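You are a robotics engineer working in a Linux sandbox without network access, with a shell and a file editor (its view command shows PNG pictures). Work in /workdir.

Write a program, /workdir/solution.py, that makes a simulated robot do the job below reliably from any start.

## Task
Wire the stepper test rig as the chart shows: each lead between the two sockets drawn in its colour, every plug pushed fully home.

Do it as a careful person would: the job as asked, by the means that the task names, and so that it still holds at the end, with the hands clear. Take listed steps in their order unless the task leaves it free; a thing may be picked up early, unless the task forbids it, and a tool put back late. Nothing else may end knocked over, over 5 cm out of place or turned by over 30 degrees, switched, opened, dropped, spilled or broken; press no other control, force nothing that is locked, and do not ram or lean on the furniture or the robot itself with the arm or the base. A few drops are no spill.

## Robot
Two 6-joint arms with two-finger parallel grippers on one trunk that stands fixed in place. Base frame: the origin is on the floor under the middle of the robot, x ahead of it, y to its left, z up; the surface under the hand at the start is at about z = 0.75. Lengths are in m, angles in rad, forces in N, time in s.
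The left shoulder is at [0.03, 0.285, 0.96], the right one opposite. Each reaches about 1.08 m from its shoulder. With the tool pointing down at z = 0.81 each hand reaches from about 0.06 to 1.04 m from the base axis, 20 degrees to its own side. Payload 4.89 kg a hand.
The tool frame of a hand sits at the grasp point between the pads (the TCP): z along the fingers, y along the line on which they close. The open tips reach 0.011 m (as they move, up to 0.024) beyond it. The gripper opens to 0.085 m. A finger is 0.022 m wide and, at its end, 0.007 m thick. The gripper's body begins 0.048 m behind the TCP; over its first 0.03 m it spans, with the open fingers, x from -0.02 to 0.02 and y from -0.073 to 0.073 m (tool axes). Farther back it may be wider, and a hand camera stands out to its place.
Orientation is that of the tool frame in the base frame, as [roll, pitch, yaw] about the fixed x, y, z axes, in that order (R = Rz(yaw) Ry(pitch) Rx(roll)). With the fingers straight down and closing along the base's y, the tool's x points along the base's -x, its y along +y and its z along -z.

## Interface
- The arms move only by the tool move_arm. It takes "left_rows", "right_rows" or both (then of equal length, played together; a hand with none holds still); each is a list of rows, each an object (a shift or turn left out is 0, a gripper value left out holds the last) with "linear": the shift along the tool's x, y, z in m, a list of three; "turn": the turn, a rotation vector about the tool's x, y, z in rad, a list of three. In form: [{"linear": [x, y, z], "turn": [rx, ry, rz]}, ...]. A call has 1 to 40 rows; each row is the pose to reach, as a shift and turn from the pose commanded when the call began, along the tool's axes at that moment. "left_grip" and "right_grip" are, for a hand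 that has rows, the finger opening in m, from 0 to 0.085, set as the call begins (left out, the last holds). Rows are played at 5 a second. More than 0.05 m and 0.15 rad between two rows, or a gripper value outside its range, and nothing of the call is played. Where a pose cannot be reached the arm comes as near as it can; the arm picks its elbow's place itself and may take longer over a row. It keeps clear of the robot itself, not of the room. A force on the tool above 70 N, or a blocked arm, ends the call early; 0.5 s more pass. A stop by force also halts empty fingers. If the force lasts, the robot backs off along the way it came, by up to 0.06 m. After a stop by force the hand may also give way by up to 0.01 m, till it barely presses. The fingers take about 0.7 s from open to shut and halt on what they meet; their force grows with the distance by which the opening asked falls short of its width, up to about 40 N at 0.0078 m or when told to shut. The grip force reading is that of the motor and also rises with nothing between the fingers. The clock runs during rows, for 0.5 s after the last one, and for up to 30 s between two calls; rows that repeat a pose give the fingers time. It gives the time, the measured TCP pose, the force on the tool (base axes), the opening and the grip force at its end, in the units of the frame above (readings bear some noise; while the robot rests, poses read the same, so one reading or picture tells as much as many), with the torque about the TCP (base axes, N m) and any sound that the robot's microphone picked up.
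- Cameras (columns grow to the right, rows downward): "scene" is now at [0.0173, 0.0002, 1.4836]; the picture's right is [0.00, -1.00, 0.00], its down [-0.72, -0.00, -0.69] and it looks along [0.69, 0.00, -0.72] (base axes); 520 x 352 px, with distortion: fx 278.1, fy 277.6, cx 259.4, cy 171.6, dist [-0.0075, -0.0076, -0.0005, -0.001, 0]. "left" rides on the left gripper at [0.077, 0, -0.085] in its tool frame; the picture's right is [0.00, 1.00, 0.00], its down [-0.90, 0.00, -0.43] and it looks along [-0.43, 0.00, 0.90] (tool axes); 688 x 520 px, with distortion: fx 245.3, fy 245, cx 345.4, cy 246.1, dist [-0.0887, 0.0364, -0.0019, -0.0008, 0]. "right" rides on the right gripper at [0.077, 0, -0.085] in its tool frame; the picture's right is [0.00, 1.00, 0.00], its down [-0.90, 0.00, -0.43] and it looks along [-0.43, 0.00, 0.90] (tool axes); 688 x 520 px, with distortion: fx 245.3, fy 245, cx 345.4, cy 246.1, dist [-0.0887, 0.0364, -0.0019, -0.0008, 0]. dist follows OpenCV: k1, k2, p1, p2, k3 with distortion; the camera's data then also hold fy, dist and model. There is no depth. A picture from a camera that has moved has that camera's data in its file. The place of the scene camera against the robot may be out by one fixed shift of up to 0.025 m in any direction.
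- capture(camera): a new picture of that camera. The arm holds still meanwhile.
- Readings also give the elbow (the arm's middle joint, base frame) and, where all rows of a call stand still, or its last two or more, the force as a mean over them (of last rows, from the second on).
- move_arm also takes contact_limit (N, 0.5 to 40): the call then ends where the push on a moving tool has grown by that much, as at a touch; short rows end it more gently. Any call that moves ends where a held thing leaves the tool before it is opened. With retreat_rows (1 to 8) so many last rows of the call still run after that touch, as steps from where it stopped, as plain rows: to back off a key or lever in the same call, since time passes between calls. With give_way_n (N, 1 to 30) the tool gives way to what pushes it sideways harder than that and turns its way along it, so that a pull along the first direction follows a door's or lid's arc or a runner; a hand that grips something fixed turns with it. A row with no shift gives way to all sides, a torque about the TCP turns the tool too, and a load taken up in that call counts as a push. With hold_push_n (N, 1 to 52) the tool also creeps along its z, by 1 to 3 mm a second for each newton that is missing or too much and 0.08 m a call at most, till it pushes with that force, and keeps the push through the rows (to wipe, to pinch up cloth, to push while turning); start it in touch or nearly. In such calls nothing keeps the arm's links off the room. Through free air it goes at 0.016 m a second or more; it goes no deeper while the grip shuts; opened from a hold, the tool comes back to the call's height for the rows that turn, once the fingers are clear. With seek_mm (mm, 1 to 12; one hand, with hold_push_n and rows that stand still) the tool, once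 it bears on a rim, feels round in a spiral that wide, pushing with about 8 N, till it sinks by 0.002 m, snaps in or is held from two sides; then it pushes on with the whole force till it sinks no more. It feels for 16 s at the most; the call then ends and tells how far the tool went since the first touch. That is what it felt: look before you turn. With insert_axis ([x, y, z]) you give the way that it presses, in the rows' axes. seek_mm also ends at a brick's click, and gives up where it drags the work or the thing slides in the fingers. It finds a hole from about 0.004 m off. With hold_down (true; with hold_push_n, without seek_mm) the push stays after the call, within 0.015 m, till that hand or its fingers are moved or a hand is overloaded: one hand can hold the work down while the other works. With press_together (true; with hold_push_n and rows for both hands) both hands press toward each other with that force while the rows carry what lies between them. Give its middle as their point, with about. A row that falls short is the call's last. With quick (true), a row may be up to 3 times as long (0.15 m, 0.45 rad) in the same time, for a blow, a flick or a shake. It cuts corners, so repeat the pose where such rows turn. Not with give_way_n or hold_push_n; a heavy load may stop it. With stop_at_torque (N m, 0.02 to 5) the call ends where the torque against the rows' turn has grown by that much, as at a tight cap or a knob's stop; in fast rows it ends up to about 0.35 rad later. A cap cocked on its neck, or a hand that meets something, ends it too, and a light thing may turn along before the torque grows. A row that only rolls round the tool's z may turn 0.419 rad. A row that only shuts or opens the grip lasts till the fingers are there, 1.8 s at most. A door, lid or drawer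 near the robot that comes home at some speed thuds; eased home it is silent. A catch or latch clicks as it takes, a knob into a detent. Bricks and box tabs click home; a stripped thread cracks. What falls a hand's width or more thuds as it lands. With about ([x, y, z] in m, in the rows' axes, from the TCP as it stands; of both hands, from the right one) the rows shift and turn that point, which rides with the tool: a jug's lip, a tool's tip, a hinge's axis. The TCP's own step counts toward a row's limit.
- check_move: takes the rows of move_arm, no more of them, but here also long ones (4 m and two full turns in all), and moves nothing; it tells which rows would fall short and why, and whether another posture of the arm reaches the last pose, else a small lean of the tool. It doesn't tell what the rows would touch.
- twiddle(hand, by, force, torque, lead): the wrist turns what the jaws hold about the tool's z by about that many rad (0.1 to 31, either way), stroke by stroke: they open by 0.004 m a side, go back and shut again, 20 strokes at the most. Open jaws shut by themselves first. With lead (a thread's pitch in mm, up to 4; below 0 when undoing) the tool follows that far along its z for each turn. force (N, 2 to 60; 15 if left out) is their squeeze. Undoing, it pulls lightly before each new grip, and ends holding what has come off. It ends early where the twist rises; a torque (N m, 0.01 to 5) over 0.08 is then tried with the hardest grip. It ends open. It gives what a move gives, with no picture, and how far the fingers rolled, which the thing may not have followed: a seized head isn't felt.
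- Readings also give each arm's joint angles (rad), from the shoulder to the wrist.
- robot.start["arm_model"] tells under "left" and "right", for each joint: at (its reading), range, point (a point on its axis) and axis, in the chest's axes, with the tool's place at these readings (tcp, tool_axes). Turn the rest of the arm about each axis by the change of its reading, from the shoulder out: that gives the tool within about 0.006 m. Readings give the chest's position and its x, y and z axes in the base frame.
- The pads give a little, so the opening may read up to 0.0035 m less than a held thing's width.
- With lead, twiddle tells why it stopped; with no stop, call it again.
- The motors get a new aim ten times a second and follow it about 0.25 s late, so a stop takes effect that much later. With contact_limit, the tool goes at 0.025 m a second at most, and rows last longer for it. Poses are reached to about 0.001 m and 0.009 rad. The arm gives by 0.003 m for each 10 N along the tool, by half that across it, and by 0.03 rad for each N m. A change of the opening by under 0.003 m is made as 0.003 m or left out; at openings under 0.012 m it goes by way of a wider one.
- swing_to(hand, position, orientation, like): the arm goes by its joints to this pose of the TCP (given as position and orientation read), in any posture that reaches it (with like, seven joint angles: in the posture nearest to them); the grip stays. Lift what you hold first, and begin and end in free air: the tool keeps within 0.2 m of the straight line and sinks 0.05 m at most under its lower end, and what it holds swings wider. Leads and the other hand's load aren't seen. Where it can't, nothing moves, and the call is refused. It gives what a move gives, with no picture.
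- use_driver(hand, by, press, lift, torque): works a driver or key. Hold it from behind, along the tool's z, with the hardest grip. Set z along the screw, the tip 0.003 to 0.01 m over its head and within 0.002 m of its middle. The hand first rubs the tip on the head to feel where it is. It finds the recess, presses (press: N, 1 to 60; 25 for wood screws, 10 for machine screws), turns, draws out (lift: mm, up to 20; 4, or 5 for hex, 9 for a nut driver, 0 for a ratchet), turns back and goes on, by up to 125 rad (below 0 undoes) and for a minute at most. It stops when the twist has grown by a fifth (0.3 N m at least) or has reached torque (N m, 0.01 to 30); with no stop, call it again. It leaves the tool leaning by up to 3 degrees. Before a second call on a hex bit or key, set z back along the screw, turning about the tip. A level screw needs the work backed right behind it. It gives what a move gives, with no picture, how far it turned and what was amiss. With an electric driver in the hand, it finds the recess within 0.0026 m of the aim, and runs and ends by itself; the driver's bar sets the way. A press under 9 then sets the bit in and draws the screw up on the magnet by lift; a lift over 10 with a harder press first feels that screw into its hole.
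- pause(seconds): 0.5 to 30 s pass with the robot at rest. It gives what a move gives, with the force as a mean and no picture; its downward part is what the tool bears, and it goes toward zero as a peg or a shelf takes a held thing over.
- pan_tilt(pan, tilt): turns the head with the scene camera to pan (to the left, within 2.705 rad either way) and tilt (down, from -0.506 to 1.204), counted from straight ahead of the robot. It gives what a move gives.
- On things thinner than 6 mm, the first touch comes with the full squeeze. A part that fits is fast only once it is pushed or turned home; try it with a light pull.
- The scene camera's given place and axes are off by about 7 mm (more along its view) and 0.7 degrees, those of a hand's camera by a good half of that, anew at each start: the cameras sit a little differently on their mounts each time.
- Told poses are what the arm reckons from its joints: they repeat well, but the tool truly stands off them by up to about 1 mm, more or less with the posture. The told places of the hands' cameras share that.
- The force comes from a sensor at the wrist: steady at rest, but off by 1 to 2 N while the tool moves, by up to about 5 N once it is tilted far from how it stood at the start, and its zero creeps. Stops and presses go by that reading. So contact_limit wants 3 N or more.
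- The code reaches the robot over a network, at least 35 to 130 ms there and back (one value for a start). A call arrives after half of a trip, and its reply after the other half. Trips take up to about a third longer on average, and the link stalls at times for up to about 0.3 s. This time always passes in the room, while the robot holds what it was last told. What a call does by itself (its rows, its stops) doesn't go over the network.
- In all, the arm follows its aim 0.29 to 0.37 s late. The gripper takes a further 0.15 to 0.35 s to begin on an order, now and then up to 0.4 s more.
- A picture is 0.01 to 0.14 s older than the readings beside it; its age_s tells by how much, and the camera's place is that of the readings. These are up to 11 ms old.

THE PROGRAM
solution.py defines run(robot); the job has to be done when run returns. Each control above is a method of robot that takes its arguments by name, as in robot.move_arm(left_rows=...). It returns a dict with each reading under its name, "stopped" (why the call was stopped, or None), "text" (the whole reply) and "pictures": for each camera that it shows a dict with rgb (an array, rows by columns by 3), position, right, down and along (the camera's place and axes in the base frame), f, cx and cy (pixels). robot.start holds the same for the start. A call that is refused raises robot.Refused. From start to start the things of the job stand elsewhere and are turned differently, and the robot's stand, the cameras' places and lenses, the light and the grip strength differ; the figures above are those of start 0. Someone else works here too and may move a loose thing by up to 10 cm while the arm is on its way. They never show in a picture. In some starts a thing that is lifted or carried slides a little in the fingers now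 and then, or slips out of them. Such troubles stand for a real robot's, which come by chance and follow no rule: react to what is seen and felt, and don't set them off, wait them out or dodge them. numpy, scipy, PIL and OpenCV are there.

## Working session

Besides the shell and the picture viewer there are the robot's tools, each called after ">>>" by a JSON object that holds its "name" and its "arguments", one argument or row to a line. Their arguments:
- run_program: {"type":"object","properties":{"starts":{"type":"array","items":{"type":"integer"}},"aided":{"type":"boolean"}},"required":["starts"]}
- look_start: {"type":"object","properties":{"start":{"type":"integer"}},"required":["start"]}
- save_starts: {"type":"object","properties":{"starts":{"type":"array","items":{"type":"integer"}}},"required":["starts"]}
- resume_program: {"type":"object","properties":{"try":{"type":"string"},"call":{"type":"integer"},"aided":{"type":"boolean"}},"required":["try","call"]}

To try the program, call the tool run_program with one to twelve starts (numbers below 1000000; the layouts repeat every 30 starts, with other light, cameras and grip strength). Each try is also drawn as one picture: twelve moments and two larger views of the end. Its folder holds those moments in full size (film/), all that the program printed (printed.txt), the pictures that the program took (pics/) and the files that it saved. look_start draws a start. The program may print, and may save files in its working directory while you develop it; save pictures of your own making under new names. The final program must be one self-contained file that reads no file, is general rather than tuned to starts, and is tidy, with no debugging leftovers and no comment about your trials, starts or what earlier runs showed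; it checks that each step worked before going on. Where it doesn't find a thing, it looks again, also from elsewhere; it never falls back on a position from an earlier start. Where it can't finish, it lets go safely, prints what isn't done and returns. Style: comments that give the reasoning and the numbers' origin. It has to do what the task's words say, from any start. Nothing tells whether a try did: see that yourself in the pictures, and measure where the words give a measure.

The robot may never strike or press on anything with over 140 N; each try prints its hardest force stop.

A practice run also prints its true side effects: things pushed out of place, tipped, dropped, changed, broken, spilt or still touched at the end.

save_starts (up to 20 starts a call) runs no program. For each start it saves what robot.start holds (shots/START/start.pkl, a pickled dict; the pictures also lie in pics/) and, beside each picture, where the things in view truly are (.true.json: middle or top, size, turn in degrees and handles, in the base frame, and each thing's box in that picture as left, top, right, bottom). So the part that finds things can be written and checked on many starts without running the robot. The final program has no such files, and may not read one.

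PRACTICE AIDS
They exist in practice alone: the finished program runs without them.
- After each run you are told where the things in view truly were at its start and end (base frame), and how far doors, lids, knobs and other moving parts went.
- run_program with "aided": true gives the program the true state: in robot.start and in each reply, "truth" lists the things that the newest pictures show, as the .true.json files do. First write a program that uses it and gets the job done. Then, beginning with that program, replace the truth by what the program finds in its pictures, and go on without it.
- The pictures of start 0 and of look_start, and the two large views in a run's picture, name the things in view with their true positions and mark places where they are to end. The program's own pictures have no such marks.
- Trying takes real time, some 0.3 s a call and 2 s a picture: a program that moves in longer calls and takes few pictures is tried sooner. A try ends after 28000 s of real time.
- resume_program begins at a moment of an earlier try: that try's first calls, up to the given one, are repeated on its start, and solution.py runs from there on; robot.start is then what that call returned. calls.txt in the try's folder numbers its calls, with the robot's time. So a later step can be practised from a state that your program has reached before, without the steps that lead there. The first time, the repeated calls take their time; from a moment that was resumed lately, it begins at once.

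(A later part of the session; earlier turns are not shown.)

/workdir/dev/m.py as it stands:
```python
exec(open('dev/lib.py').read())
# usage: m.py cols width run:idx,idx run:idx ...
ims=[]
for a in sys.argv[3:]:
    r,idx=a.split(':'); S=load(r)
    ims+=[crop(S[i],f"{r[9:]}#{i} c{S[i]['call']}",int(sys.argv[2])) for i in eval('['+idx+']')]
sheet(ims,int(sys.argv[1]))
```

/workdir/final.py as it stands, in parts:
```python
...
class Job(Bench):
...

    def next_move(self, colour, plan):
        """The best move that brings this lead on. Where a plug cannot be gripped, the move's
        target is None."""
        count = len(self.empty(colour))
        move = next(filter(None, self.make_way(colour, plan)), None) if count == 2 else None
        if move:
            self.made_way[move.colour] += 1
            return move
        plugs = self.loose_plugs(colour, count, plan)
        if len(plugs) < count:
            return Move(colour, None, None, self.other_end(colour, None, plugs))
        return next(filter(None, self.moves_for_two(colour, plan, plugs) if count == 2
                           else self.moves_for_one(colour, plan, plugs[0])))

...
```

>>> {"name": "run_program", "arguments": {
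  "starts": [31,33,34,35,43,50,54,52,49,47,32,41],
  "aided": true
}}

```text
start 31: the program ran to its end; ended at 954 s after 597 calls; force stops 0; side effects: none; picture: runs/012_start31/film.png
truly, at the start (base frame, m): test lead middle [0.427, 0.048, 0.759]; banana plug middle [0.549, 0.069, 0.762], turned -90.0 degrees; banana plug middle [0.549, 0.027, 0.762], turned -90.0 degrees; test lead middle [0.427, -0.12, 0.759]; banana plug middle [0.55, -0.099, 0.762], turned -90.0 degrees; banana plug middle [0.55, -0.141, 0.762], turned -90.0 degrees; test lead middle [0.427, -0.288, 0.759]; banana plug middle [0.55, -0.267, 0.762], turned -90.0 degrees; banana plug middle [0.55, -0.309, 0.762], turned -90.0 degrees; test lead middle [0.427, -0.372, 0.759]; banana plug middle [0.549, -0.351, 0.762], turned -90.0 degrees; banana plug middle [0.55, -0.393, 0.762], turned -90.0 degrees; test lead middle [0.427, 0.132, 0.759]; banana plug middle [0.549, 0.153, 0.762], turned -90.0 degrees; banana plug middle [0.549, 0.111, 0.762], turned -90.0 degrees; test lead middle [0.427, -0.036, 0.759]
truly, at the end (base frame, m): test lead middle [0.515, 0.025, 0.785]; banana plug middle [0.614, 0.152, 0.8], turned -90.0 degrees; banana plug middle [0.613, -0.104, 0.8], turned -90.0 degrees; test lead middle [0.495, 0.074, 0.778]; banana plug middle [0.614, 0.114, 0.8], turned -90.0 degrees; banana plug middle [0.614, 0.037, 0.8], turned -90.0 degrees; test lead middle [0.494, -0.031, 0.78]; banana plug middle [0.613, -0.001, 0.8], turned -90.0 degrees; banana plug middle [0.613, -0.068, 0.8], turned -90.0 degrees; test lead middle [0.5, -0.222, 0.78]; banana plug middle [0.613, -0.14, 0.8], turned -90.0 degrees; banana plug middle [0.613, -0.308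, 0.8], turned -90.0 degrees; test lead middle [0.504, -0.278, 0.783]; banana plug middle [0.613, -0.176, 0.8], turned -90.0 degrees; banana plug middle [0.613, -0.38, 0.8], turned -90.0 degrees; test lead middle [0.498, -0.28, 0.778]
home 14 prints 4 yellow lead: there is no room to grip the yellow plug

start 33: the program ran to its end; ended at 1069 s after 640 calls; force stops 0; side effects: none; picture: runs/012_start33/film.png
truly, at the start (base frame, m): test lead middle [0.527, -0.052, 0.759]; banana plug middle [0.65, -0.031, 0.762], turned -90.0 degrees; banana plug middle [0.65, -0.073, 0.762], turned -90.0 degrees; test lead middle [0.528, -0.22, 0.759]; banana plug middle [0.65, -0.199, 0.762], turned -90.0 degrees; banana plug middle [0.65, -0.241, 0.762], turned -90.0 degrees; test lead middle [0.528, -0.388, 0.759]; banana plug middle [0.65, -0.367, 0.762], turned -90.0 degrees; banana plug middle [0.65, -0.409, 0.762], turned -90.0 degrees; test lead middle [0.527, -0.472, 0.759]; banana plug middle [0.65, -0.451, 0.762], turned -90.0 degrees; banana plug middle [0.65, -0.493, 0.762], turned -90.0 degrees; test lead middle [0.527, 0.032, 0.759]; banana plug middle [0.649, 0.053, 0.762], turned -90.0 degrees; banana plug middle [0.649, 0.011, 0.762], turned -90.0 degrees; test lead middle [0.528, -0.136, 0.759]
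truly, at the end (base frame, m): test lead middle [0.609, -0.092, 0.782]; banana plug middle [0.7, 0.039, 0.8], turned -88.0 degrees; banana plug middle [0.71, -0.217, 0.8], turned -88.0 degrees; test lead middle [0.585, -0.047, 0.778]; banana plug middle [0.702, 0.001, 0.8], turned -88.0 degrees; banana plug middle [0.705, -0.076, 0.8], turned -88.0 degrees; test lead middle [0.605, -0.183, 0.786]; banana plug middle [0.706, -0.114, 0.8], turned 92.0 degrees; banana plug middle [0.709, -0.181, 0.8], turned 81.0 degrees; test lead middle [0.602, -0.341, 0.78]; banana plug middle [0.712, -0.253, 0.8], turned -88.0 degrees; banana plug middle [0.718, -0.421, 0.8], turned -88.0 degrees; test lead middle [0.608, -0.395, 0.784]; banana plug middle [0.713, -0.289, 0.8], turned -88.0 degrees; banana plug middle [0.721, -0.493, 0.8], turned -88.0 degrees; test lead middle [0.602, -0.391, 0.779]
home 14 prints 7 orange lead: there is no room to grip the orange plug

start 34: the program ran to its end; ended at 802 s after 526 calls; force stops 0; side effects: none; picture: runs/012_start34/film.png
truly, at the start (base frame, m): test lead middle [0.477, -0.002, 0.759]; banana plug middle [0.599, 0.019, 0.762], turned -90.0 degrees; banana plug middle [0.6, -0.023, 0.762], turned -90.0 degrees; test lead middle [0.477, -0.17, 0.759]; banana plug middle [0.6, -0.149, 0.762], turned -90.0 degrees; banana plug middle [0.6, -0.191, 0.762], turned -90.0 degrees; test lead middle [0.478, -0.338, 0.759]; banana plug middle [0.6, -0.317, 0.762], turned -90.0 degrees; banana plug middle [0.6, -0.359, 0.762], turned -90.0 degrees; test lead middle [0.477, -0.422, 0.759]; banana plug middle [0.6, -0.401, 0.762], turned -90.0 degrees; banana plug middle [0.6, -0.443, 0.762], turned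 -90.0 degrees; test lead middle [0.477, 0.082, 0.759]; banana plug middle [0.599, 0.103, 0.762], turned -90.0 degrees; banana plug middle [0.599, 0.061, 0.762], turned -90.0 degrees; test lead middle [0.478, -0.086, 0.759]
truly, at the end (base frame, m): test lead middle [0.57, -0.004, 0.785]; banana plug middle [0.66, 0.129, 0.8], turned -86.0 degrees; banana plug middle [0.676, -0.127, 0.8], turned -87.0 degrees; test lead middle [0.546, 0.049, 0.778]; banana plug middle [0.663, 0.091, 0.8], turned -87.0 degrees; banana plug middle [0.667, 0.014, 0.8], turned -87.0 degrees; test lead middle [0.552, -0.061, 0.78]; banana plug middle [0.67, -0.024, 0.8], turned -87.0 degrees; banana plug middle [0.674, -0.091, 0.8], turned -87.0 degrees; test lead middle [0.57, -0.252, 0.78]; banana plug middle [0.678, -0.163, 0.8], turned -86.0 degrees; banana plug middle [0.688, -0.33, 0.8], turned -87.0 degrees; test lead middle [0.577, -0.304, 0.784]; banana plug middle [0.68, -0.199, 0.8], turned -86.0 degrees; banana plug middle [0.692, -0.402, 0.8], turned -87.0 degrees; test lead middle [0.571, -0.308, 0.779]
home 14 prints 1 All seven leads are home.

start 35: the program ran to its end; ended at 852 s after 531 calls; force stops 0; side effects: none; picture: runs/012_start35/film.png
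truly, at the start (base frame, m): test lead middle [0.427, -0.052, 0.759]; banana plug middle [0.55, -0.031, 0.762], turned -90.0 degrees; banana plug middle [0.55, -0.073, 0.762], turned -90.0 degrees; test lead middle [0.428, -0.22, 0.759]; banana plug middle [0.55, -0.199, 0.762], turned -90.0 degrees; banana plug middle [0.55, -0.241, 0.762], turned -90.0 degrees; test lead middle [0.428, -0.388, 0.759]; banana plug middle [0.55, -0.367, 0.762], turned -90.0 degrees; banana plug middle [0.55, -0.409, 0.762], turned -90.0 degrees; test lead middle [0.427, -0.472, 0.759]; banana plug middle [0.55, -0.451, 0.762], turned -90.0 degrees; banana plug middle [0.55, -0.493, 0.762], turned -90.0 degrees; test lead middle [0.427, 0.032, 0.759]; banana plug middle [0.549, 0.053, 0.762], turned -90.0 degrees; banana plug middle [0.549, 0.011, 0.762], turned -90.0 degrees; test lead middle [0.428, -0.136, 0.759]
truly, at the end (base frame, m): test lead middle [0.522, -0.046, 0.785]; banana plug middle [0.611, 0.088, 0.8], turned -85.0 degrees; banana plug middle [0.631, -0.167, 0.8], turned -86.0 degrees; test lead middle [0.498, 0.006, 0.778]; banana plug middle [0.614, 0.05, 0.8], turned -86.0 degrees; banana plug middle [0.62, -0.027, 0.8], turned -86.0 degrees; test lead middle [0.506, -0.101, 0.78]; banana plug middle [0.623, -0.065, 0.8], turned -86.0 degrees; banana plug middle [0.628, -0.131, 0.8], turned -86.0 degrees; test lead middle [0.527, -0.295, 0.78]; banana plug middle [0.633, -0.203, 0.8], turned -86.0 degrees; banana plug middle [0.646, -0.371, 0.8], turned -86.0 degrees; test lead middle [0.535, -0.347, 0.784]; banana plug middle [0.636, -0.239, 0.8], turned -86.0 degrees; banana plug middle [0.652, -0.442, 0.8], turned -86.0 degrees; test lead middle [0.529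, -0.35, 0.779]
home 14 prints 1 All seven leads are home.

start 43: the program ran to its end; ended at 1186 s after 705 calls; force stops 0; side effects: none; picture: runs/012_start43/film.png
truly, at the start (base frame, m): test lead middle [0.377, -0.102, 0.759]; banana plug middle [0.5, -0.081, 0.762], turned -90.0 degrees; banana plug middle [0.5, -0.123, 0.762], turned -90.0 degrees; test lead middle [0.378, -0.27, 0.759]; banana plug middle [0.5, -0.249, 0.762], turned -90.0 degrees; banana plug middle [0.5, -0.291, 0.762], turned -90.0 degrees; test lead middle [0.378, -0.438, 0.759]; banana plug middle [0.5, -0.417, 0.762], turned -90.0 degrees; banana plug middle [0.5, -0.459, 0.762], turned -90.0 degrees; test lead middle [0.377, -0.522, 0.759]; banana plug middle [0.5, -0.501, 0.762], turned -90.0 degrees; banana plug middle [0.5, -0.543, 0.762], turned -90.0 degrees; test lead middle [0.377, -0.018, 0.759]; banana plug middle [0.499, 0.003, 0.762], turned -90.0 degrees; banana plug middle [0.5, -0.039, 0.762], turned -90.0 degrees; test lead middle [0.378, -0.186, 0.759]
truly, at the end (base frame, m): test lead middle [0.469, -0.087, 0.785]; banana plug middle [0.558, 0.046, 0.8], turned -86.0 degrees; banana plug middle [0.576, -0.209, 0.8], turned -86.0 degrees; test lead middle [0.445, -0.034, 0.778]; banana plug middle [0.561, 0.008, 0.8], turned -86.0 degrees; banana plug middle [0.566, -0.068, 0.8], turned -86.0 degrees; test lead middle [0.452, -0.141, 0.78]; banana plug middle [0.569, -0.106, 0.8], turned -86.0 degrees; banana plug middle [0.573, -0.173, 0.8], turned -86.0 degrees; test lead middle [0.533, -0.335, 0.801]; banana plug middle [0.578, -0.245, 0.8], turned -86.0 degrees; banana plug middle [0.589, -0.413, 0.8], turned 94.0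 degrees; test lead middle [0.478, -0.385, 0.786]; banana plug middle [0.58, -0.281, 0.8], turned -86.0 degrees; banana plug middle [0.594, -0.484, 0.8], turned -86.0 degrees; test lead middle [0.472, -0.393, 0.781]
home 14 prints 6 blue lead: the plug is not in the fingers

start 50: the program ran to its end; ended at 883 s after 567 calls; force stops 0; side effects: none; picture: runs/012_start50/film.png
truly, at the start (base frame, m): test lead middle [0.356, -0.003, 0.759]; banana plug middle [0.478, 0.021, 0.762], turned -89.0 degrees; banana plug middle [0.479, -0.021, 0.762], turned -89.0 degrees; test lead middle [0.361, -0.171, 0.759]; banana plug middle [0.482, -0.147, 0.762], turned -89.0 degrees; banana plug middle [0.483, -0.189, 0.762], turned -89.0 degrees; test lead middle [0.365, -0.339, 0.759]; banana plug middle [0.486, -0.315, 0.762], turned -89.0 degrees; banana plug middle [0.487, -0.357, 0.762], turned -89.0 degrees; test lead middle [0.367, -0.422, 0.759]; banana plug middle [0.488, -0.399, 0.762], turned -89.0 degrees; banana plug middle [0.489, -0.441, 0.762], turned -89.0 degrees; test lead middle [0.354, 0.081, 0.759]; banana plug middle [0.476, 0.105, 0.762], turned -89.0 degrees; banana plug middle [0.477, 0.063, 0.762], turned -89.0 degrees; test lead middle [0.359, -0.087, 0.759]
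truly, at the end (base frame, m): test lead middle [0.501, -0.025, 0.785]; banana plug middle [0.604, 0.1, 0.8], turned -92.0 degrees; banana plug middle [0.595, -0.156, 0.8], turned -92.0 degrees; test lead middle [0.483, 0.031, 0.778]; banana plug middle [0.603, 0.062, 0.8], turned -92.0 degrees; banana plug middle [0.6, -0.015, 0.8], turned -92.0 degrees; test lead middle [0.478, -0.079, 0.78]; banana plug middle [0.599, -0.053, 0.8], turned -92.0 degrees; banana plug middle [0.596, -0.12, 0.8], turned -92.0 degrees; test lead middle [0.478, -0.272, 0.78]; banana plug middle [0.594, -0.192, 0.8], turned -92.0 degrees; banana plug middle [0.588, -0.36, 0.8], turned -92.0 degrees; test lead middle [0.48, -0.321, 0.784]; banana plug middle [0.593, -0.228, 0.8], turned -92.0 degrees; banana plug middle [0.585, -0.432, 0.8], turned -92.0 degrees; test lead middle [0.473, -0.323, 0.778]
home 14 prints 1 All seven leads are home.

start 54: the program ran to its end; ended at 816 s after 535 calls; force stops 0; side effects: none; picture: runs/012_start54/film.png
truly, at the start (base frame, m): test lead middle [0.577, 0.048, 0.759]; banana plug middle [0.699, 0.069, 0.762], turned -90.0 degrees; banana plug middle [0.699, 0.027, 0.762], turned -90.0 degrees; test lead middle [0.577, -0.12, 0.759]; banana plug middle [0.7, -0.099, 0.762], turned -90.0 degrees; banana plug middle [0.7, -0.141, 0.762], turned -90.0 degrees; test lead middle [0.578, -0.288, 0.759]; banana plug middle [0.7, -0.267, 0.762], turned -90.0 degrees; banana plug middle [0.7, -0.309, 0.762], turned -90.0 degrees; test lead middle [0.577, -0.372, 0.759]; banana plug middle [0.7, -0.351, 0.762], turned -90.0 degrees; banana plug middle [0.7, -0.393, 0.762], turned -90.0 degrees; test lead middle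 [0.577, 0.132, 0.759]; banana plug middle [0.699, 0.153, 0.762], turned -90.0 degrees; banana plug middle [0.699, 0.111, 0.762], turned -90.0 degrees; test lead middle [0.577, -0.036, 0.759]
truly, at the end (base frame, m): test lead middle [0.698, 0.052, 0.785]; banana plug middle [0.802, 0.176, 0.8], turned -92.0 degrees; banana plug middle [0.791, -0.079, 0.8], turned -93.0 degrees; test lead middle [0.68, 0.109, 0.778]; banana plug middle [0.801, 0.138, 0.8], turned -93.0 degrees; banana plug middle [0.797, 0.062, 0.8], turned -93.0 degrees; test lead middle [0.675, -0.001, 0.78]; banana plug middle [0.795, 0.024, 0.8], turned -93.0 degrees; banana plug middle [0.792, -0.043, 0.8], turned -93.0 degrees; test lead middle [0.672, -0.197, 0.78]; banana plug middle [0.789, -0.115, 0.8], turned -93.0 degrees; banana plug middle [0.781, -0.283, 0.8], turned -93.0 degrees; test lead middle [0.674, -0.248, 0.784]; banana plug middle [0.787, -0.151, 0.8], turned -93.0 degrees; banana plug middle [0.778, -0.355, 0.8], turned -93.0 degrees; test lead middle [0.667, -0.248, 0.779]
home 14 prints 1 All seven leads are home.

start 52: the program ran to its end; ended at 1008 s after 640 calls; force stops 0; side effects: none; picture: runs/012_start52/film.png
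truly, at the start (base frame, m): test lead middle [0.377, -0.102, 0.759]; banana plug middle [0.5, -0.081, 0.762], turned -90.0 degrees; banana plug middle [0.5, -0.123, 0.762], turned -90.0 degrees; test lead middle [0.378, -0.27, 0.759]; banana plug middle [0.5, -0.249, 0.762], turned -90.0 degrees; banana plug middle [0.5, -0.291, 0.762], turned -90.0 degrees; test lead middle [0.378, -0.438, 0.759]; banana plug middle [0.5, -0.417, 0.762], turned -90.0 degrees; banana plug middle [0.5, -0.459, 0.762], turned -90.0 degrees; test lead middle [0.377, -0.522, 0.759]; banana plug middle [0.5, -0.501, 0.762], turned -90.0 degrees; banana plug middle [0.5, -0.543, 0.762], turned -90.0 degrees; test lead middle [0.377, -0.018, 0.759]; banana plug middle [0.499, 0.003, 0.762], turned -90.0 degrees; banana plug middle [0.5, -0.039, 0.762], turned -90.0 degrees; test lead middle [0.378, -0.186, 0.759]
truly, at the end (base frame, m): test lead middle [0.495, -0.14, 0.784]; banana plug middle [0.593, -0.011, 0.8], turned -89.0 degrees; banana plug middle [0.595, -0.267, 0.8], turned -90.0 degrees; test lead middle [0.475, -0.089, 0.778]; banana plug middle [0.593, -0.049, 0.8], turned -90.0 degrees; banana plug middle [0.594, -0.126, 0.8], turned -90.0 degrees; test lead middle [0.476, -0.191, 0.78]; banana plug middle [0.594, -0.164, 0.8], turned -90.0 degrees; banana plug middle [0.595, -0.231, 0.8], turned -90.0 degrees; test lead middle [0.482, -0.387, 0.78]; banana plug middle [0.595, -0.303, 0.8], turned -90.0 degrees; banana plug middle [0.596, -0.471, 0.8], turned -90.0 degrees; test lead middle [0.487, -0.442, 0.784]; banana plug middle [0.595, -0.339, 0.8], turned -89.0 degrees; banana plug middle [0.597, -0.543, 0.8], turned -90.0 degrees; test lead middle [0.481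, -0.435, 0.779]
home 14 prints 2 yellow lead: the plug did not snap into MOTOR 2

start 49: the program ran to its end; ended at 1032 s after 642 calls; force stops 0; side effects: none; picture: runs/012_start49/film.png
truly, at the start (base frame, m): test lead middle [0.377, 0.048, 0.759]; banana plug middle [0.499, 0.069, 0.762], turned -90.0 degrees; banana plug middle [0.499, 0.027, 0.762], turned -90.0 degrees; test lead middle [0.377, -0.12, 0.759]; banana plug middle [0.5, -0.099, 0.762], turned -90.0 degrees; banana plug middle [0.5, -0.141, 0.762], turned -90.0 degrees; test lead middle [0.377, -0.288, 0.759]; banana plug middle [0.5, -0.267, 0.762], turned -90.0 degrees; banana plug middle [0.5, -0.309, 0.762], turned -90.0 degrees; test lead middle [0.377, -0.372, 0.759]; banana plug middle [0.499, -0.351, 0.762], turned -90.0 degrees; banana plug middle [0.5, -0.393, 0.762], turned -90.0 degrees; test lead middle [0.377, 0.132, 0.759]; banana plug middle [0.499, 0.153, 0.762], turned -90.0 degrees; banana plug middle [0.499, 0.111, 0.762], turned -90.0 degrees; test lead middle [0.377, -0.036, 0.759]
truly, at the end (base frame, m): test lead middle [0.476, 0.084, 0.781]; banana plug middle [0.576, 0.211, 0.8], turned -92.0 degrees; banana plug middle [0.569, -0.045, 0.8], turned -92.0 degrees; test lead middle [0.473, 0.166, 0.823]; banana plug middle [0.575, 0.173, 0.8], turned -92.0 degrees; banana plug middle [0.573, 0.096, 0.8], turned -92.0 degrees; test lead middle [0.452, 0.021, 0.779]; banana plug middle [0.572, 0.058, 0.8], turned -92.0 degrees; banana plug middle [0.57, -0.009, 0.8], turned -92.0 degrees; test lead middle [0.452, -0.164, 0.78]; banana plug middle [0.568, -0.081, 0.8], turned -92.0 degrees; banana plug middle [0.563, -0.249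, 0.8], turned -92.0 degrees; test lead middle [0.454, -0.216, 0.784]; banana plug middle [0.567, -0.117, 0.8], turned -92.0 degrees; banana plug middle [0.561, -0.321, 0.8], turned -92.0 degrees; test lead middle [0.448, -0.216, 0.779]
home 14 prints 5 black lead: something lies under the fingers

start 47: the program ran to its end; ended at 874 s after 554 calls; force stops 0; side effects: none; picture: runs/012_start47/film.png
truly, at the start (base frame, m): test lead middle [0.414, 0.099, 0.759]; banana plug middle [0.536, 0.123, 0.762], turned -89.0 degrees; banana plug middle [0.537, 0.081, 0.762], turned -89.0 degrees; test lead middle [0.419, -0.069, 0.759]; banana plug middle [0.54, -0.045, 0.762], turned -89.0 degrees; banana plug middle [0.541, -0.087, 0.762], turned -89.0 degrees; test lead middle [0.423, -0.237, 0.759]; banana plug middle [0.545, -0.213, 0.762], turned -89.0 degrees; banana plug middle [0.546, -0.255, 0.762], turned -88.0 degrees; test lead middle [0.425, -0.32, 0.759]; banana plug middle [0.547, -0.296, 0.762], turned -89.0 degrees; banana plug middle [0.548, -0.338, 0.762], turned -89.0 degrees; test lead middle [0.412, 0.183, 0.759]; banana plug middle [0.534, 0.207, 0.762], turned -89.0 degrees; banana plug middle [0.535, 0.165, 0.762], turned -89.0 degrees; test lead middle [0.417, 0.015, 0.759]
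truly, at the end (base frame, m): test lead middle [0.542, 0.137, 0.785]; banana plug middle [0.641, 0.266, 0.8], turned -90.0 degrees; banana plug middle [0.641, 0.01, 0.8], turned -90.0 degrees; test lead middle [0.522, 0.192, 0.778]; banana plug middle [0.641, 0.228, 0.8], turned -90.0 degrees; banana plug middle [0.641, 0.151, 0.8], turned -90.0 degrees; test lead middle [0.522, 0.075, 0.78]; banana plug middle [0.641, 0.113, 0.8], turned -90.0 degrees; banana plug middle [0.641, 0.046, 0.8], turned -90.0 degrees; test lead middle [0.528, -0.111, 0.78]; banana plug middle [0.641, -0.026, 0.8], turned -90.0 degrees; banana plug middle [0.642, -0.194, 0.8], turned -90.0 degrees; test lead middle [0.532, -0.164, 0.784]; banana plug middle [0.641, -0.062, 0.8], turned -90.0 degrees; banana plug middle [0.642, -0.266, 0.8], turned -90.0 degrees; test lead middle [0.526, -0.165, 0.779]
home 14 prints 1 All seven leads are home.

start 32: the program ran to its end; ended at 932 s after 588 calls; force stops 0; side effects: none; picture: runs/012_start32/film.png
truly, at the start (base frame, m): test lead middle [0.527, -0.102, 0.759]; banana plug middle [0.65, -0.081, 0.762], turned -90.0 degrees; banana plug middle [0.65, -0.123, 0.762], turned -90.0 degrees; test lead middle [0.528, -0.27, 0.759]; banana plug middle [0.65, -0.249, 0.762], turned -90.0 degrees; banana plug middle [0.65, -0.291, 0.762], turned -90.0 degrees; test lead middle [0.528, -0.438, 0.759]; banana plug middle [0.65, -0.417, 0.762], turned -90.0 degrees; banana plug middle [0.65, -0.459, 0.762], turned -90.0 degrees; test lead middle [0.527, -0.522, 0.759]; banana plug middle [0.65, -0.501, 0.762], turned -90.0 degrees; banana plug middle [0.65, -0.543, 0.762], turned -90.0 degrees; test lead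 middle [0.527, -0.018, 0.759]; banana plug middle [0.649, 0.003, 0.762], turned -90.0 degrees; banana plug middle [0.65, -0.039, 0.762], turned -90.0 degrees; test lead middle [0.528, -0.186, 0.759]
truly, at the end (base frame, m): test lead middle [0.645, -0.127, 0.785]; banana plug middle [0.752, -0.005, 0.8], turned -94.0 degrees; banana plug middle [0.734, -0.261, 0.8], turned -94.0 degrees; test lead middle [0.628, -0.073, 0.778]; banana plug middle [0.75, -0.043, 0.8], turned -94.0 degrees; banana plug middle [0.744, -0.12, 0.8], turned -94.0 degrees; test lead middle [0.62, -0.181, 0.78]; banana plug middle [0.741, -0.158, 0.8], turned -94.0 degrees; banana plug middle [0.737, -0.225, 0.8], turned -94.0 degrees; test lead middle [0.612, -0.376, 0.78]; banana plug middle [0.731, -0.297, 0.8], turned -94.0 degrees; banana plug middle [0.719, -0.464, 0.8], turned -94.0 degrees; test lead middle [0.613, -0.427, 0.784]; banana plug middle [0.729, -0.333, 0.8], turned -94.0 degrees; banana plug middle [0.714, -0.536, 0.8], turned -94.0 degrees; test lead middle [0.606, -0.423, 0.779]
home 14 prints 1 All seven leads are home.

start 41: the program ran to its end; ended at 646 s after 400 calls; force stops 0; side effects: none; picture: runs/012_start41/film.png
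truly, at the start (base frame, m): test lead middle [0.527, 0.048, 0.759]; banana plug middle [0.649, 0.069, 0.762], turned -90.0 degrees; banana plug middle [0.649, 0.027, 0.762], turned -90.0 degrees; test lead middle [0.527, -0.12, 0.759]; banana plug middle [0.65, -0.099, 0.762], turned -90.0 degrees; banana plug middle [0.65, -0.141, 0.762], turned -90.0 degrees; test lead middle [0.527, -0.288, 0.759]; banana plug middle [0.65, -0.267, 0.762], turned -90.0 degrees; banana plug middle [0.65, -0.309, 0.762], turned -90.0 degrees; test lead middle [0.527, -0.372, 0.759]; banana plug middle [0.649, -0.351, 0.762], turned -90.0 degrees; banana plug middle [0.65, -0.393, 0.762], turned -90.0 degrees; test lead middle [0.527, 0.132, 0.759]; banana plug middle [0.649, 0.153, 0.762], turned -90.0 degrees; banana plug middle [0.649, 0.111, 0.762], turned -90.0 degrees; test lead middle [0.527, -0.036, 0.759]
truly, at the end (base frame, m): test lead middle [0.63, -0.018, 0.786]; banana plug middle [0.724, 0.112, 0.8], turned -87.0 degrees; banana plug middle [0.735, -0.144, 0.8], turned -87.0 degrees; test lead middle [0.608, 0.03, 0.778]; banana plug middle [0.725, 0.074, 0.8], turned -87.0 degrees; banana plug middle [0.729, -0.003, 0.8], turned -88.0 degrees; test lead middle [0.419, -0.28, 0.755]; banana plug middle [0.539, -0.3, 0.762], turned -101.0 degrees; banana plug middle [0.537, -0.27, 0.762], turned -83.0 degrees; test lead middle [0.387, -0.388, 0.748]; banana plug middle [0.506, -0.362, 0.762], turned -89.0 degrees; banana plug middle [0.51, -0.398, 0.762], turned -79.0 degrees; test lead middle [0.367, 0.115, 0.741]; banana plug middle [0.484, 0.141, 0.762], turned -87.0 degrees; banana plug middle [0.487, 0.105, 0.762], turned -81.0 degrees; test lead middle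 [0.627, -0.321, 0.779]
home 8 prints 9 orange lead: there is no room to grip the orange plug
```

```bash
cd /workdir; for r in runs/012_*; do echo "== $r"; grep -B1000 -m1 XXXX $r/log.txt >/dev/null; awk '/  pic/{p=$NF} /next_move/{m=$0; mp=p} /TUG/{print "   #" p, $1, "TUG", $4} /PRINT/&&!/All seven/{print "#" mp, m; print "      ", $0}' $r/log.txt | sed -E 's/ z7[56][0-9]//g; s/Plug//g; s/ t[0-9]+ / /; s/next_move//; s/PRINT//' | cut -c1-130; done
```

```text
== runs/012_start31
#51 c255  (yellow) -> (yellow,([u-108 d252],-12deg,0.82),11,[u-37 d252])
       c257  yellow lead: there is no room to grip the yellow plug
#53 c261  (yellow) -> (yellow,([u-107 d252],-12deg,0.82),11,[u-36 d252])
       c263  yellow lead: there is no room to grip the yellow plug
   #55 c267 TUG (yellow,Plan,[u-108
#76 c417  (blue) -> (blue,([u-285 d214],-85deg,0.84),10,[u-7 d15 z799])
       c419  blue lead: there is no room to grip the blue plug
== runs/012_start32
== runs/012_start33
#60 c331  (orange) -> (orange,([u-149 d177],-6deg,0.74),[u-0 d251],[u70 d247])
       c333  orange lead: there is no room to grip the orange plug
#62 c337  (orange) -> (orange,([u-148 d177],-6deg,0.72),[u-0 d251],[u70 d247])
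       c339  orange lead: there is no room to grip the orange plug
   #64 c343 TUG (orange,Plan,[u-148
#66 c354  (orange) -> (orange,([u-148 d177],-6deg,0.73),4,[u107 d203])
       c356  orange lead: there is no room to grip the orange plug
#68 c360  (orange) -> (orange,([u-148 d177],-6deg,0.73),4,[u107 d203])
       c362  orange lead: there is no room to grip the orange plug
   #70 c366 TUG (orange,Plan,[u-148
#82 c450  (green) -> (green,([u261 d228],8deg,0.90),[u70 d249],[u290 d226])
       c454  green lead: something lies under the fingers
#84 c458  (green) -> (green,([u261 d228],7deg,0.90),[u71 d248],[u291 d226])
       c462  green lead: something lies under the fingers
   #86 c466 TUG (green,Plan,[u261
== runs/012_start34
== runs/012_start35
== runs/012_start41
#36 c172  (white) -> (orange,([u-119 d219],-9deg,0.77),[u-89 d255],[u-127 d252])
       c174  orange lead: there is no room to grip the orange plug
#38 c178  (white) -> (orange,([u-119 d219],-10deg,0.78),[u-89 d255],[u-127 d251])
       c180  orange lead: there is no room to grip the orange plug
   #40 c184 TUG (orange,Plan,[u-118
#42 c195  (white) -> (orange,([u-116 d218],-11deg,0.77),[u-116 d255],[u-90 d218])
       c197  orange lead: there is no room to grip the orange plug
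#70 c370  (orange) -> (orange,([u-89 d218],6deg,0.74),3,[u-115 d218])
       c372  orange lead: there is no room to grip the orange plug
   #72 c376 TUG (orange,Plan,[u-89
#72 c376  (orange) -> (orange,([u-89 d218],7deg,0.71),3,[u-115 d218])
       c376  orange lead: there is no room to grip the orange cord
   #73 c380 TUG (orange,Plan,[u-89
#73 c380  (orange) -> (orange,([u-89 d218],8deg,0.72),3,[u-115 d218])
       c380  orange lead: there is no room to grip the orange cord
#74 c384  (orange) -> (orange,([u-90 d218],7deg,0.73),3,[u-116 d218])
       c386  orange lead: there is no room to grip the orange plug
#76 c390  (orange) -> (orange,([u-90 d218],7deg,0.74),3,[u-116 d218])
       c392  orange lead: there is no room to grip the orange plug
   #78 c396 TUG (orange,Plan,[u-89
#78 c396  (orange) -> (orange,([u-89 d218],7deg,0.74),3,[u-116 d218])
       c396  orange lead: there is no room to grip the orange cord
== runs/012_start43
#66 c373  (blue) -> (blue,([u-300 d237],9deg,0.90),10,[u-106 d254])
       c385  blue lead: the plug is not in the fingers
   #71 c395 TUG (blue,Plan,[u-148
   #75 c420 TUG (blue,Plan,[u-88
   #77 c431 TUG (blue,Plan,[u-108
#77 c431  (blue) -> (blue,([u-108 d214],149deg,0.89),None,[u-7 d15 z799])
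       c437  blue lead: the blue cord is not in the fingers
   #79 c441 TUG (blue,Plan,[u-107
   #81 c452 TUG (blue,Plan,[u-106
#81 c452  (blue) -> (blue,([u-106 d212],157deg,0.86),None,[u-7 d15 z799])
       c458  blue lead: the blue cord is not in the fingers
   #83 c462 TUG (blue,Plan,[u-106
#83 c462  (blue) -> (blue,([u-106 d213],157deg,0.88),None,[u-7 d15 z799])
       c468  blue lead: the blue cord is not in the fingers
   #85 c472 TUG (blue,Plan,[u-105
   #87 c483 TUG (blue,Plan,[u-106
#87 c483  (blue) -> (blue,([u-106 d212],164deg,0.79),None,[u-7 d15 z799])
       c489  blue lead: the blue cord is not in the fingers
   #89 c493 TUG (blue,Plan,[u-105
   #91 c504 TUG (blue,Plan,[u-105
   #93 c515 TUG (blue,Plan,[u-106
   #95 c526 TUG (blue,Plan,[u-114
== runs/012_start47
== runs/012_start49
#54 c293  (black) -> (black,([u111 d239],5deg,0.68),5,[u141 d253])
       c297  black lead: something lies under the fingers
#56 c301  (black) -> (black,([u112 d238],5deg,0.63),5,[u141 d253])
       c305  black lead: something lies under the fingers
   #58 c309 TUG (black,Plan,[u112
#60 c320  (black) -> (black,([u152 d247],35deg,0.79),0,[u125 d177])
       c322  black lead: there is no room to grip the black plug
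#62 c326  (black) -> (black,([u152 d248],35deg,0.79),0,[u124 d178])
       c328  black lead: there is no room to grip the black plug
   #64 c332 TUG (black,Plan,[u152
== runs/012_start50
== runs/012_start52
#48 c252  (yellow) -> (yellow,([u-139 d184],0deg,0.80),11,[u-15 d254])
       c266  yellow lead: the plug did not snap into MOTOR 2
== runs/012_start54
```

```bash
cd /workdir && python3 dev/m.py 3 620 012_start31:49,51,52 012_start33:58,60,61 012_start33:66,72,83 012_start41:32,34,36 012_start41:37,42,71
```

```text
(no output)
```

View /workdir/v/a.png

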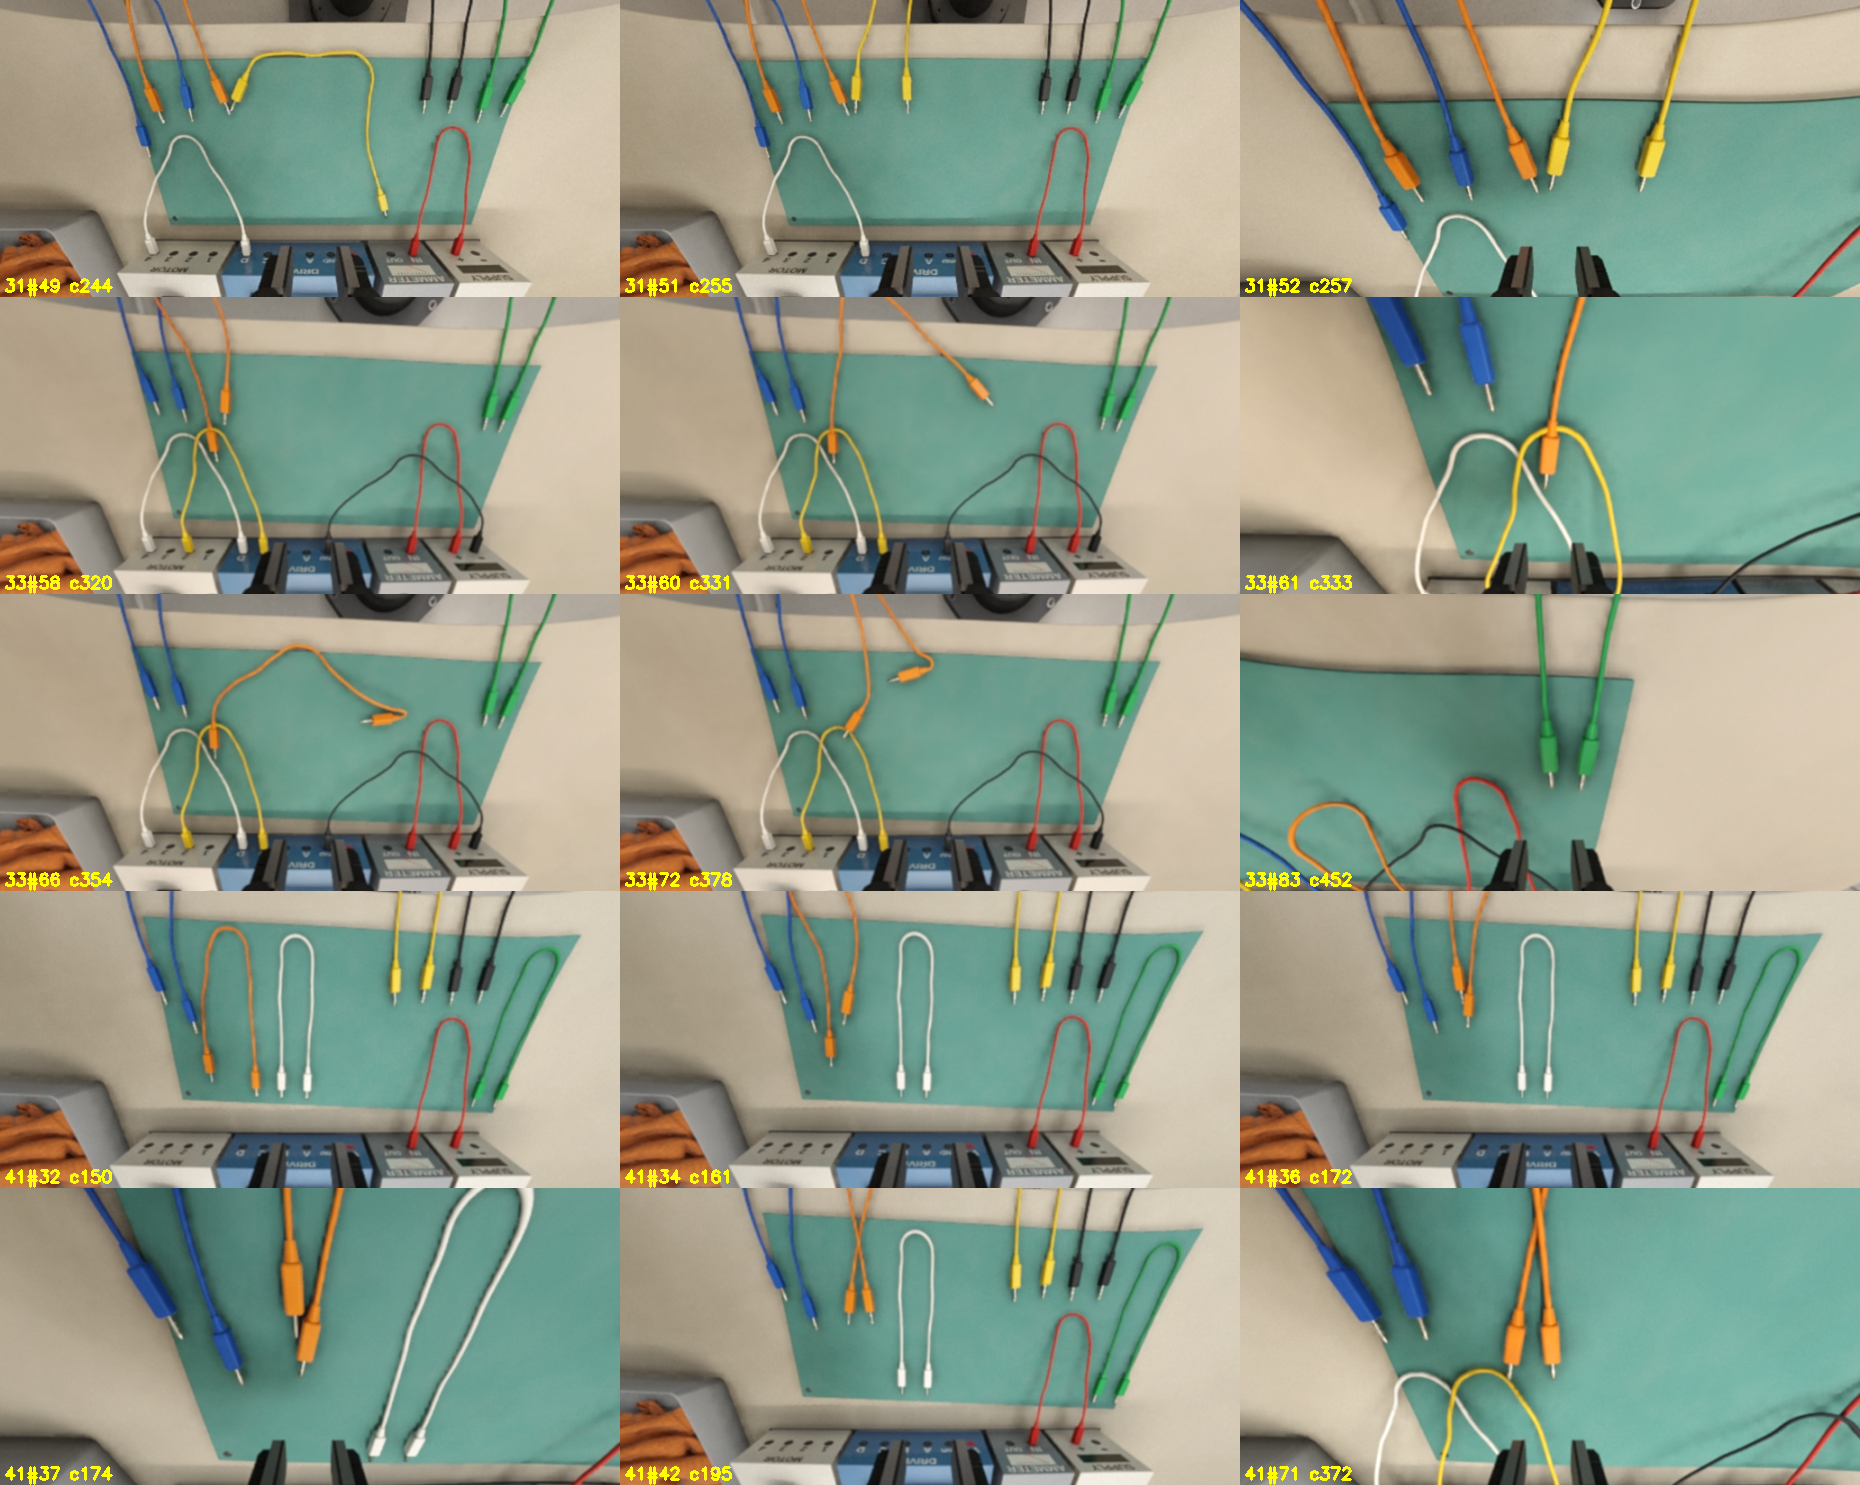

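```bash
cd /workdir && cat > dev/mv.sh <<'E'
#!/bin/bash
# mv.sh run from to : the moves between two picture numbers
awk -v a=$2 -v b=$3 '/  pic/{p=$NF} p>=a&&p<=b&&/next_move|PRINT|TUG/{print "#" p, $0}' /workdir/runs/$1/log.txt | sed -E 's/ z7[56][0-9]//g; s/Plug//g; s/ t[0-9]+ / /; s/next_move//; s/PRINT//; s/,Plan//; s/deg//; s/ -> / /' | cut -c1-120
E
chmod +x dev/mv.sh; dev/mv.sh 012_start33 26 44; echo; dev/mv.sh 012_start31 26 50; echo;  dev/mv.sh 012_start41 26 36; python3 dev/m.py 4 470 012_start33:28,30,32,34,36,38,40,42 012_start31:29,31,33,35,37,39,41,43 012_start41:26,28,30,32
```

```text
#26 c118  (red) (red,([u13 d102],-54,0.76),2,[u248 d14 z798])
#28 c133  (white) (blue,([u-201 d87],-0,0.88),[u-201 d175],[u-242 d89])
#30 c144  (white) (blue,([u-240 d99],2,0.84),[u-230 d255],[u-197 d173])
#32 c155  (white) (blue,([u-205 d196],4,0.89),[u-195 d245],[u-230 d251])
#34 c166  (white) (orange,([u-159 d85],-1,0.61),[u-189 d165],[u-117 d83])
#36 c177  (white) (orange,([u-118 d89],3,0.53),[u-128 d255],[u-188 d165])
#38 c188  (white) (orange,([u-183 d171],-16,0.70),[u-163 d195],[u-124 d248])
#40 c199  (white) (white,([u-34 d79],1,0.70),[u-34 d122],[u-76 d81])
#42 c210  (white) (white,([u-75 d84],-3,0.72),13,[u-31 d120])
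#44 c224  (white) (white,([u-39 d108],44,0.74),9,[u-283 d15 z798])

#27 c116  (red) (red,([u-7 d104],-58,0.80),2,[u248 d14 z799])
#29 c129  (white) (blue,([u-259 d80],0,0.88),[u-259 d172],[u-218 d80])
#31 c140  (white) (orange,([u-176 d81],-2,0.58),[u-236 d203],[u-133 d80])
#33 c151  (white) (orange,([u-135 d80],-1,0.52),[u-135 d253],[u-241 d196])
#35 c162  (white) (orange,([u-238 d197],-24,0.72),[u-228 d233],[u-134 d251])
#37 c173  (white) (blue,([u-218 d83],1,0.89),[u-188 d252],[u-263 d168])
#39 c184  (white) (blue,([u-264 d156],-10,0.89),[u-264 d192],[u-187 d248])
#41 c195  (white) (white,([u-51 d80],-0,0.77),[u-51 d123],[u-92 d80])
#43 c206  (white) (white,([u-92 d80],-2,0.80),13,[u-51 d120])
#45 c219  (white) (white,([u-51 d102],60,0.78),9,[u-283 d14 z799])
#47 c233  (yellow) (yellow,([u76 d80],-0,0.85),[u-102 d252],[u118 d80])
#49 c244  (yellow) (yellow,([u117 d82],20,0.84),[u-36 d252],[u-106 d249])

#26 c117  (white) (blue,([u-173 d111],-0,0.89),[u-173 d205],[u-214 d113])
#28 c128  (white) (blue,([u-214 d116],-0,0.86),[u-214 d255],[u-173 d205])
#30 c139  (white) (orange,([u-132 d109],-1,0.68),[u-162 d135],[u-90 d107])
#32 c150  (white) (orange,([u-90 d107],-0,0.58),[u-120 d225],[u-163 d134])
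#34 c161  (white) (orange,([u-154 d159],-5,0.76),[u-124 d255],[u-118 d220])
#36 c172  (white) (orange,([u-119 d219],-9,0.77),[u-89 d255],[u-127 d252])
```

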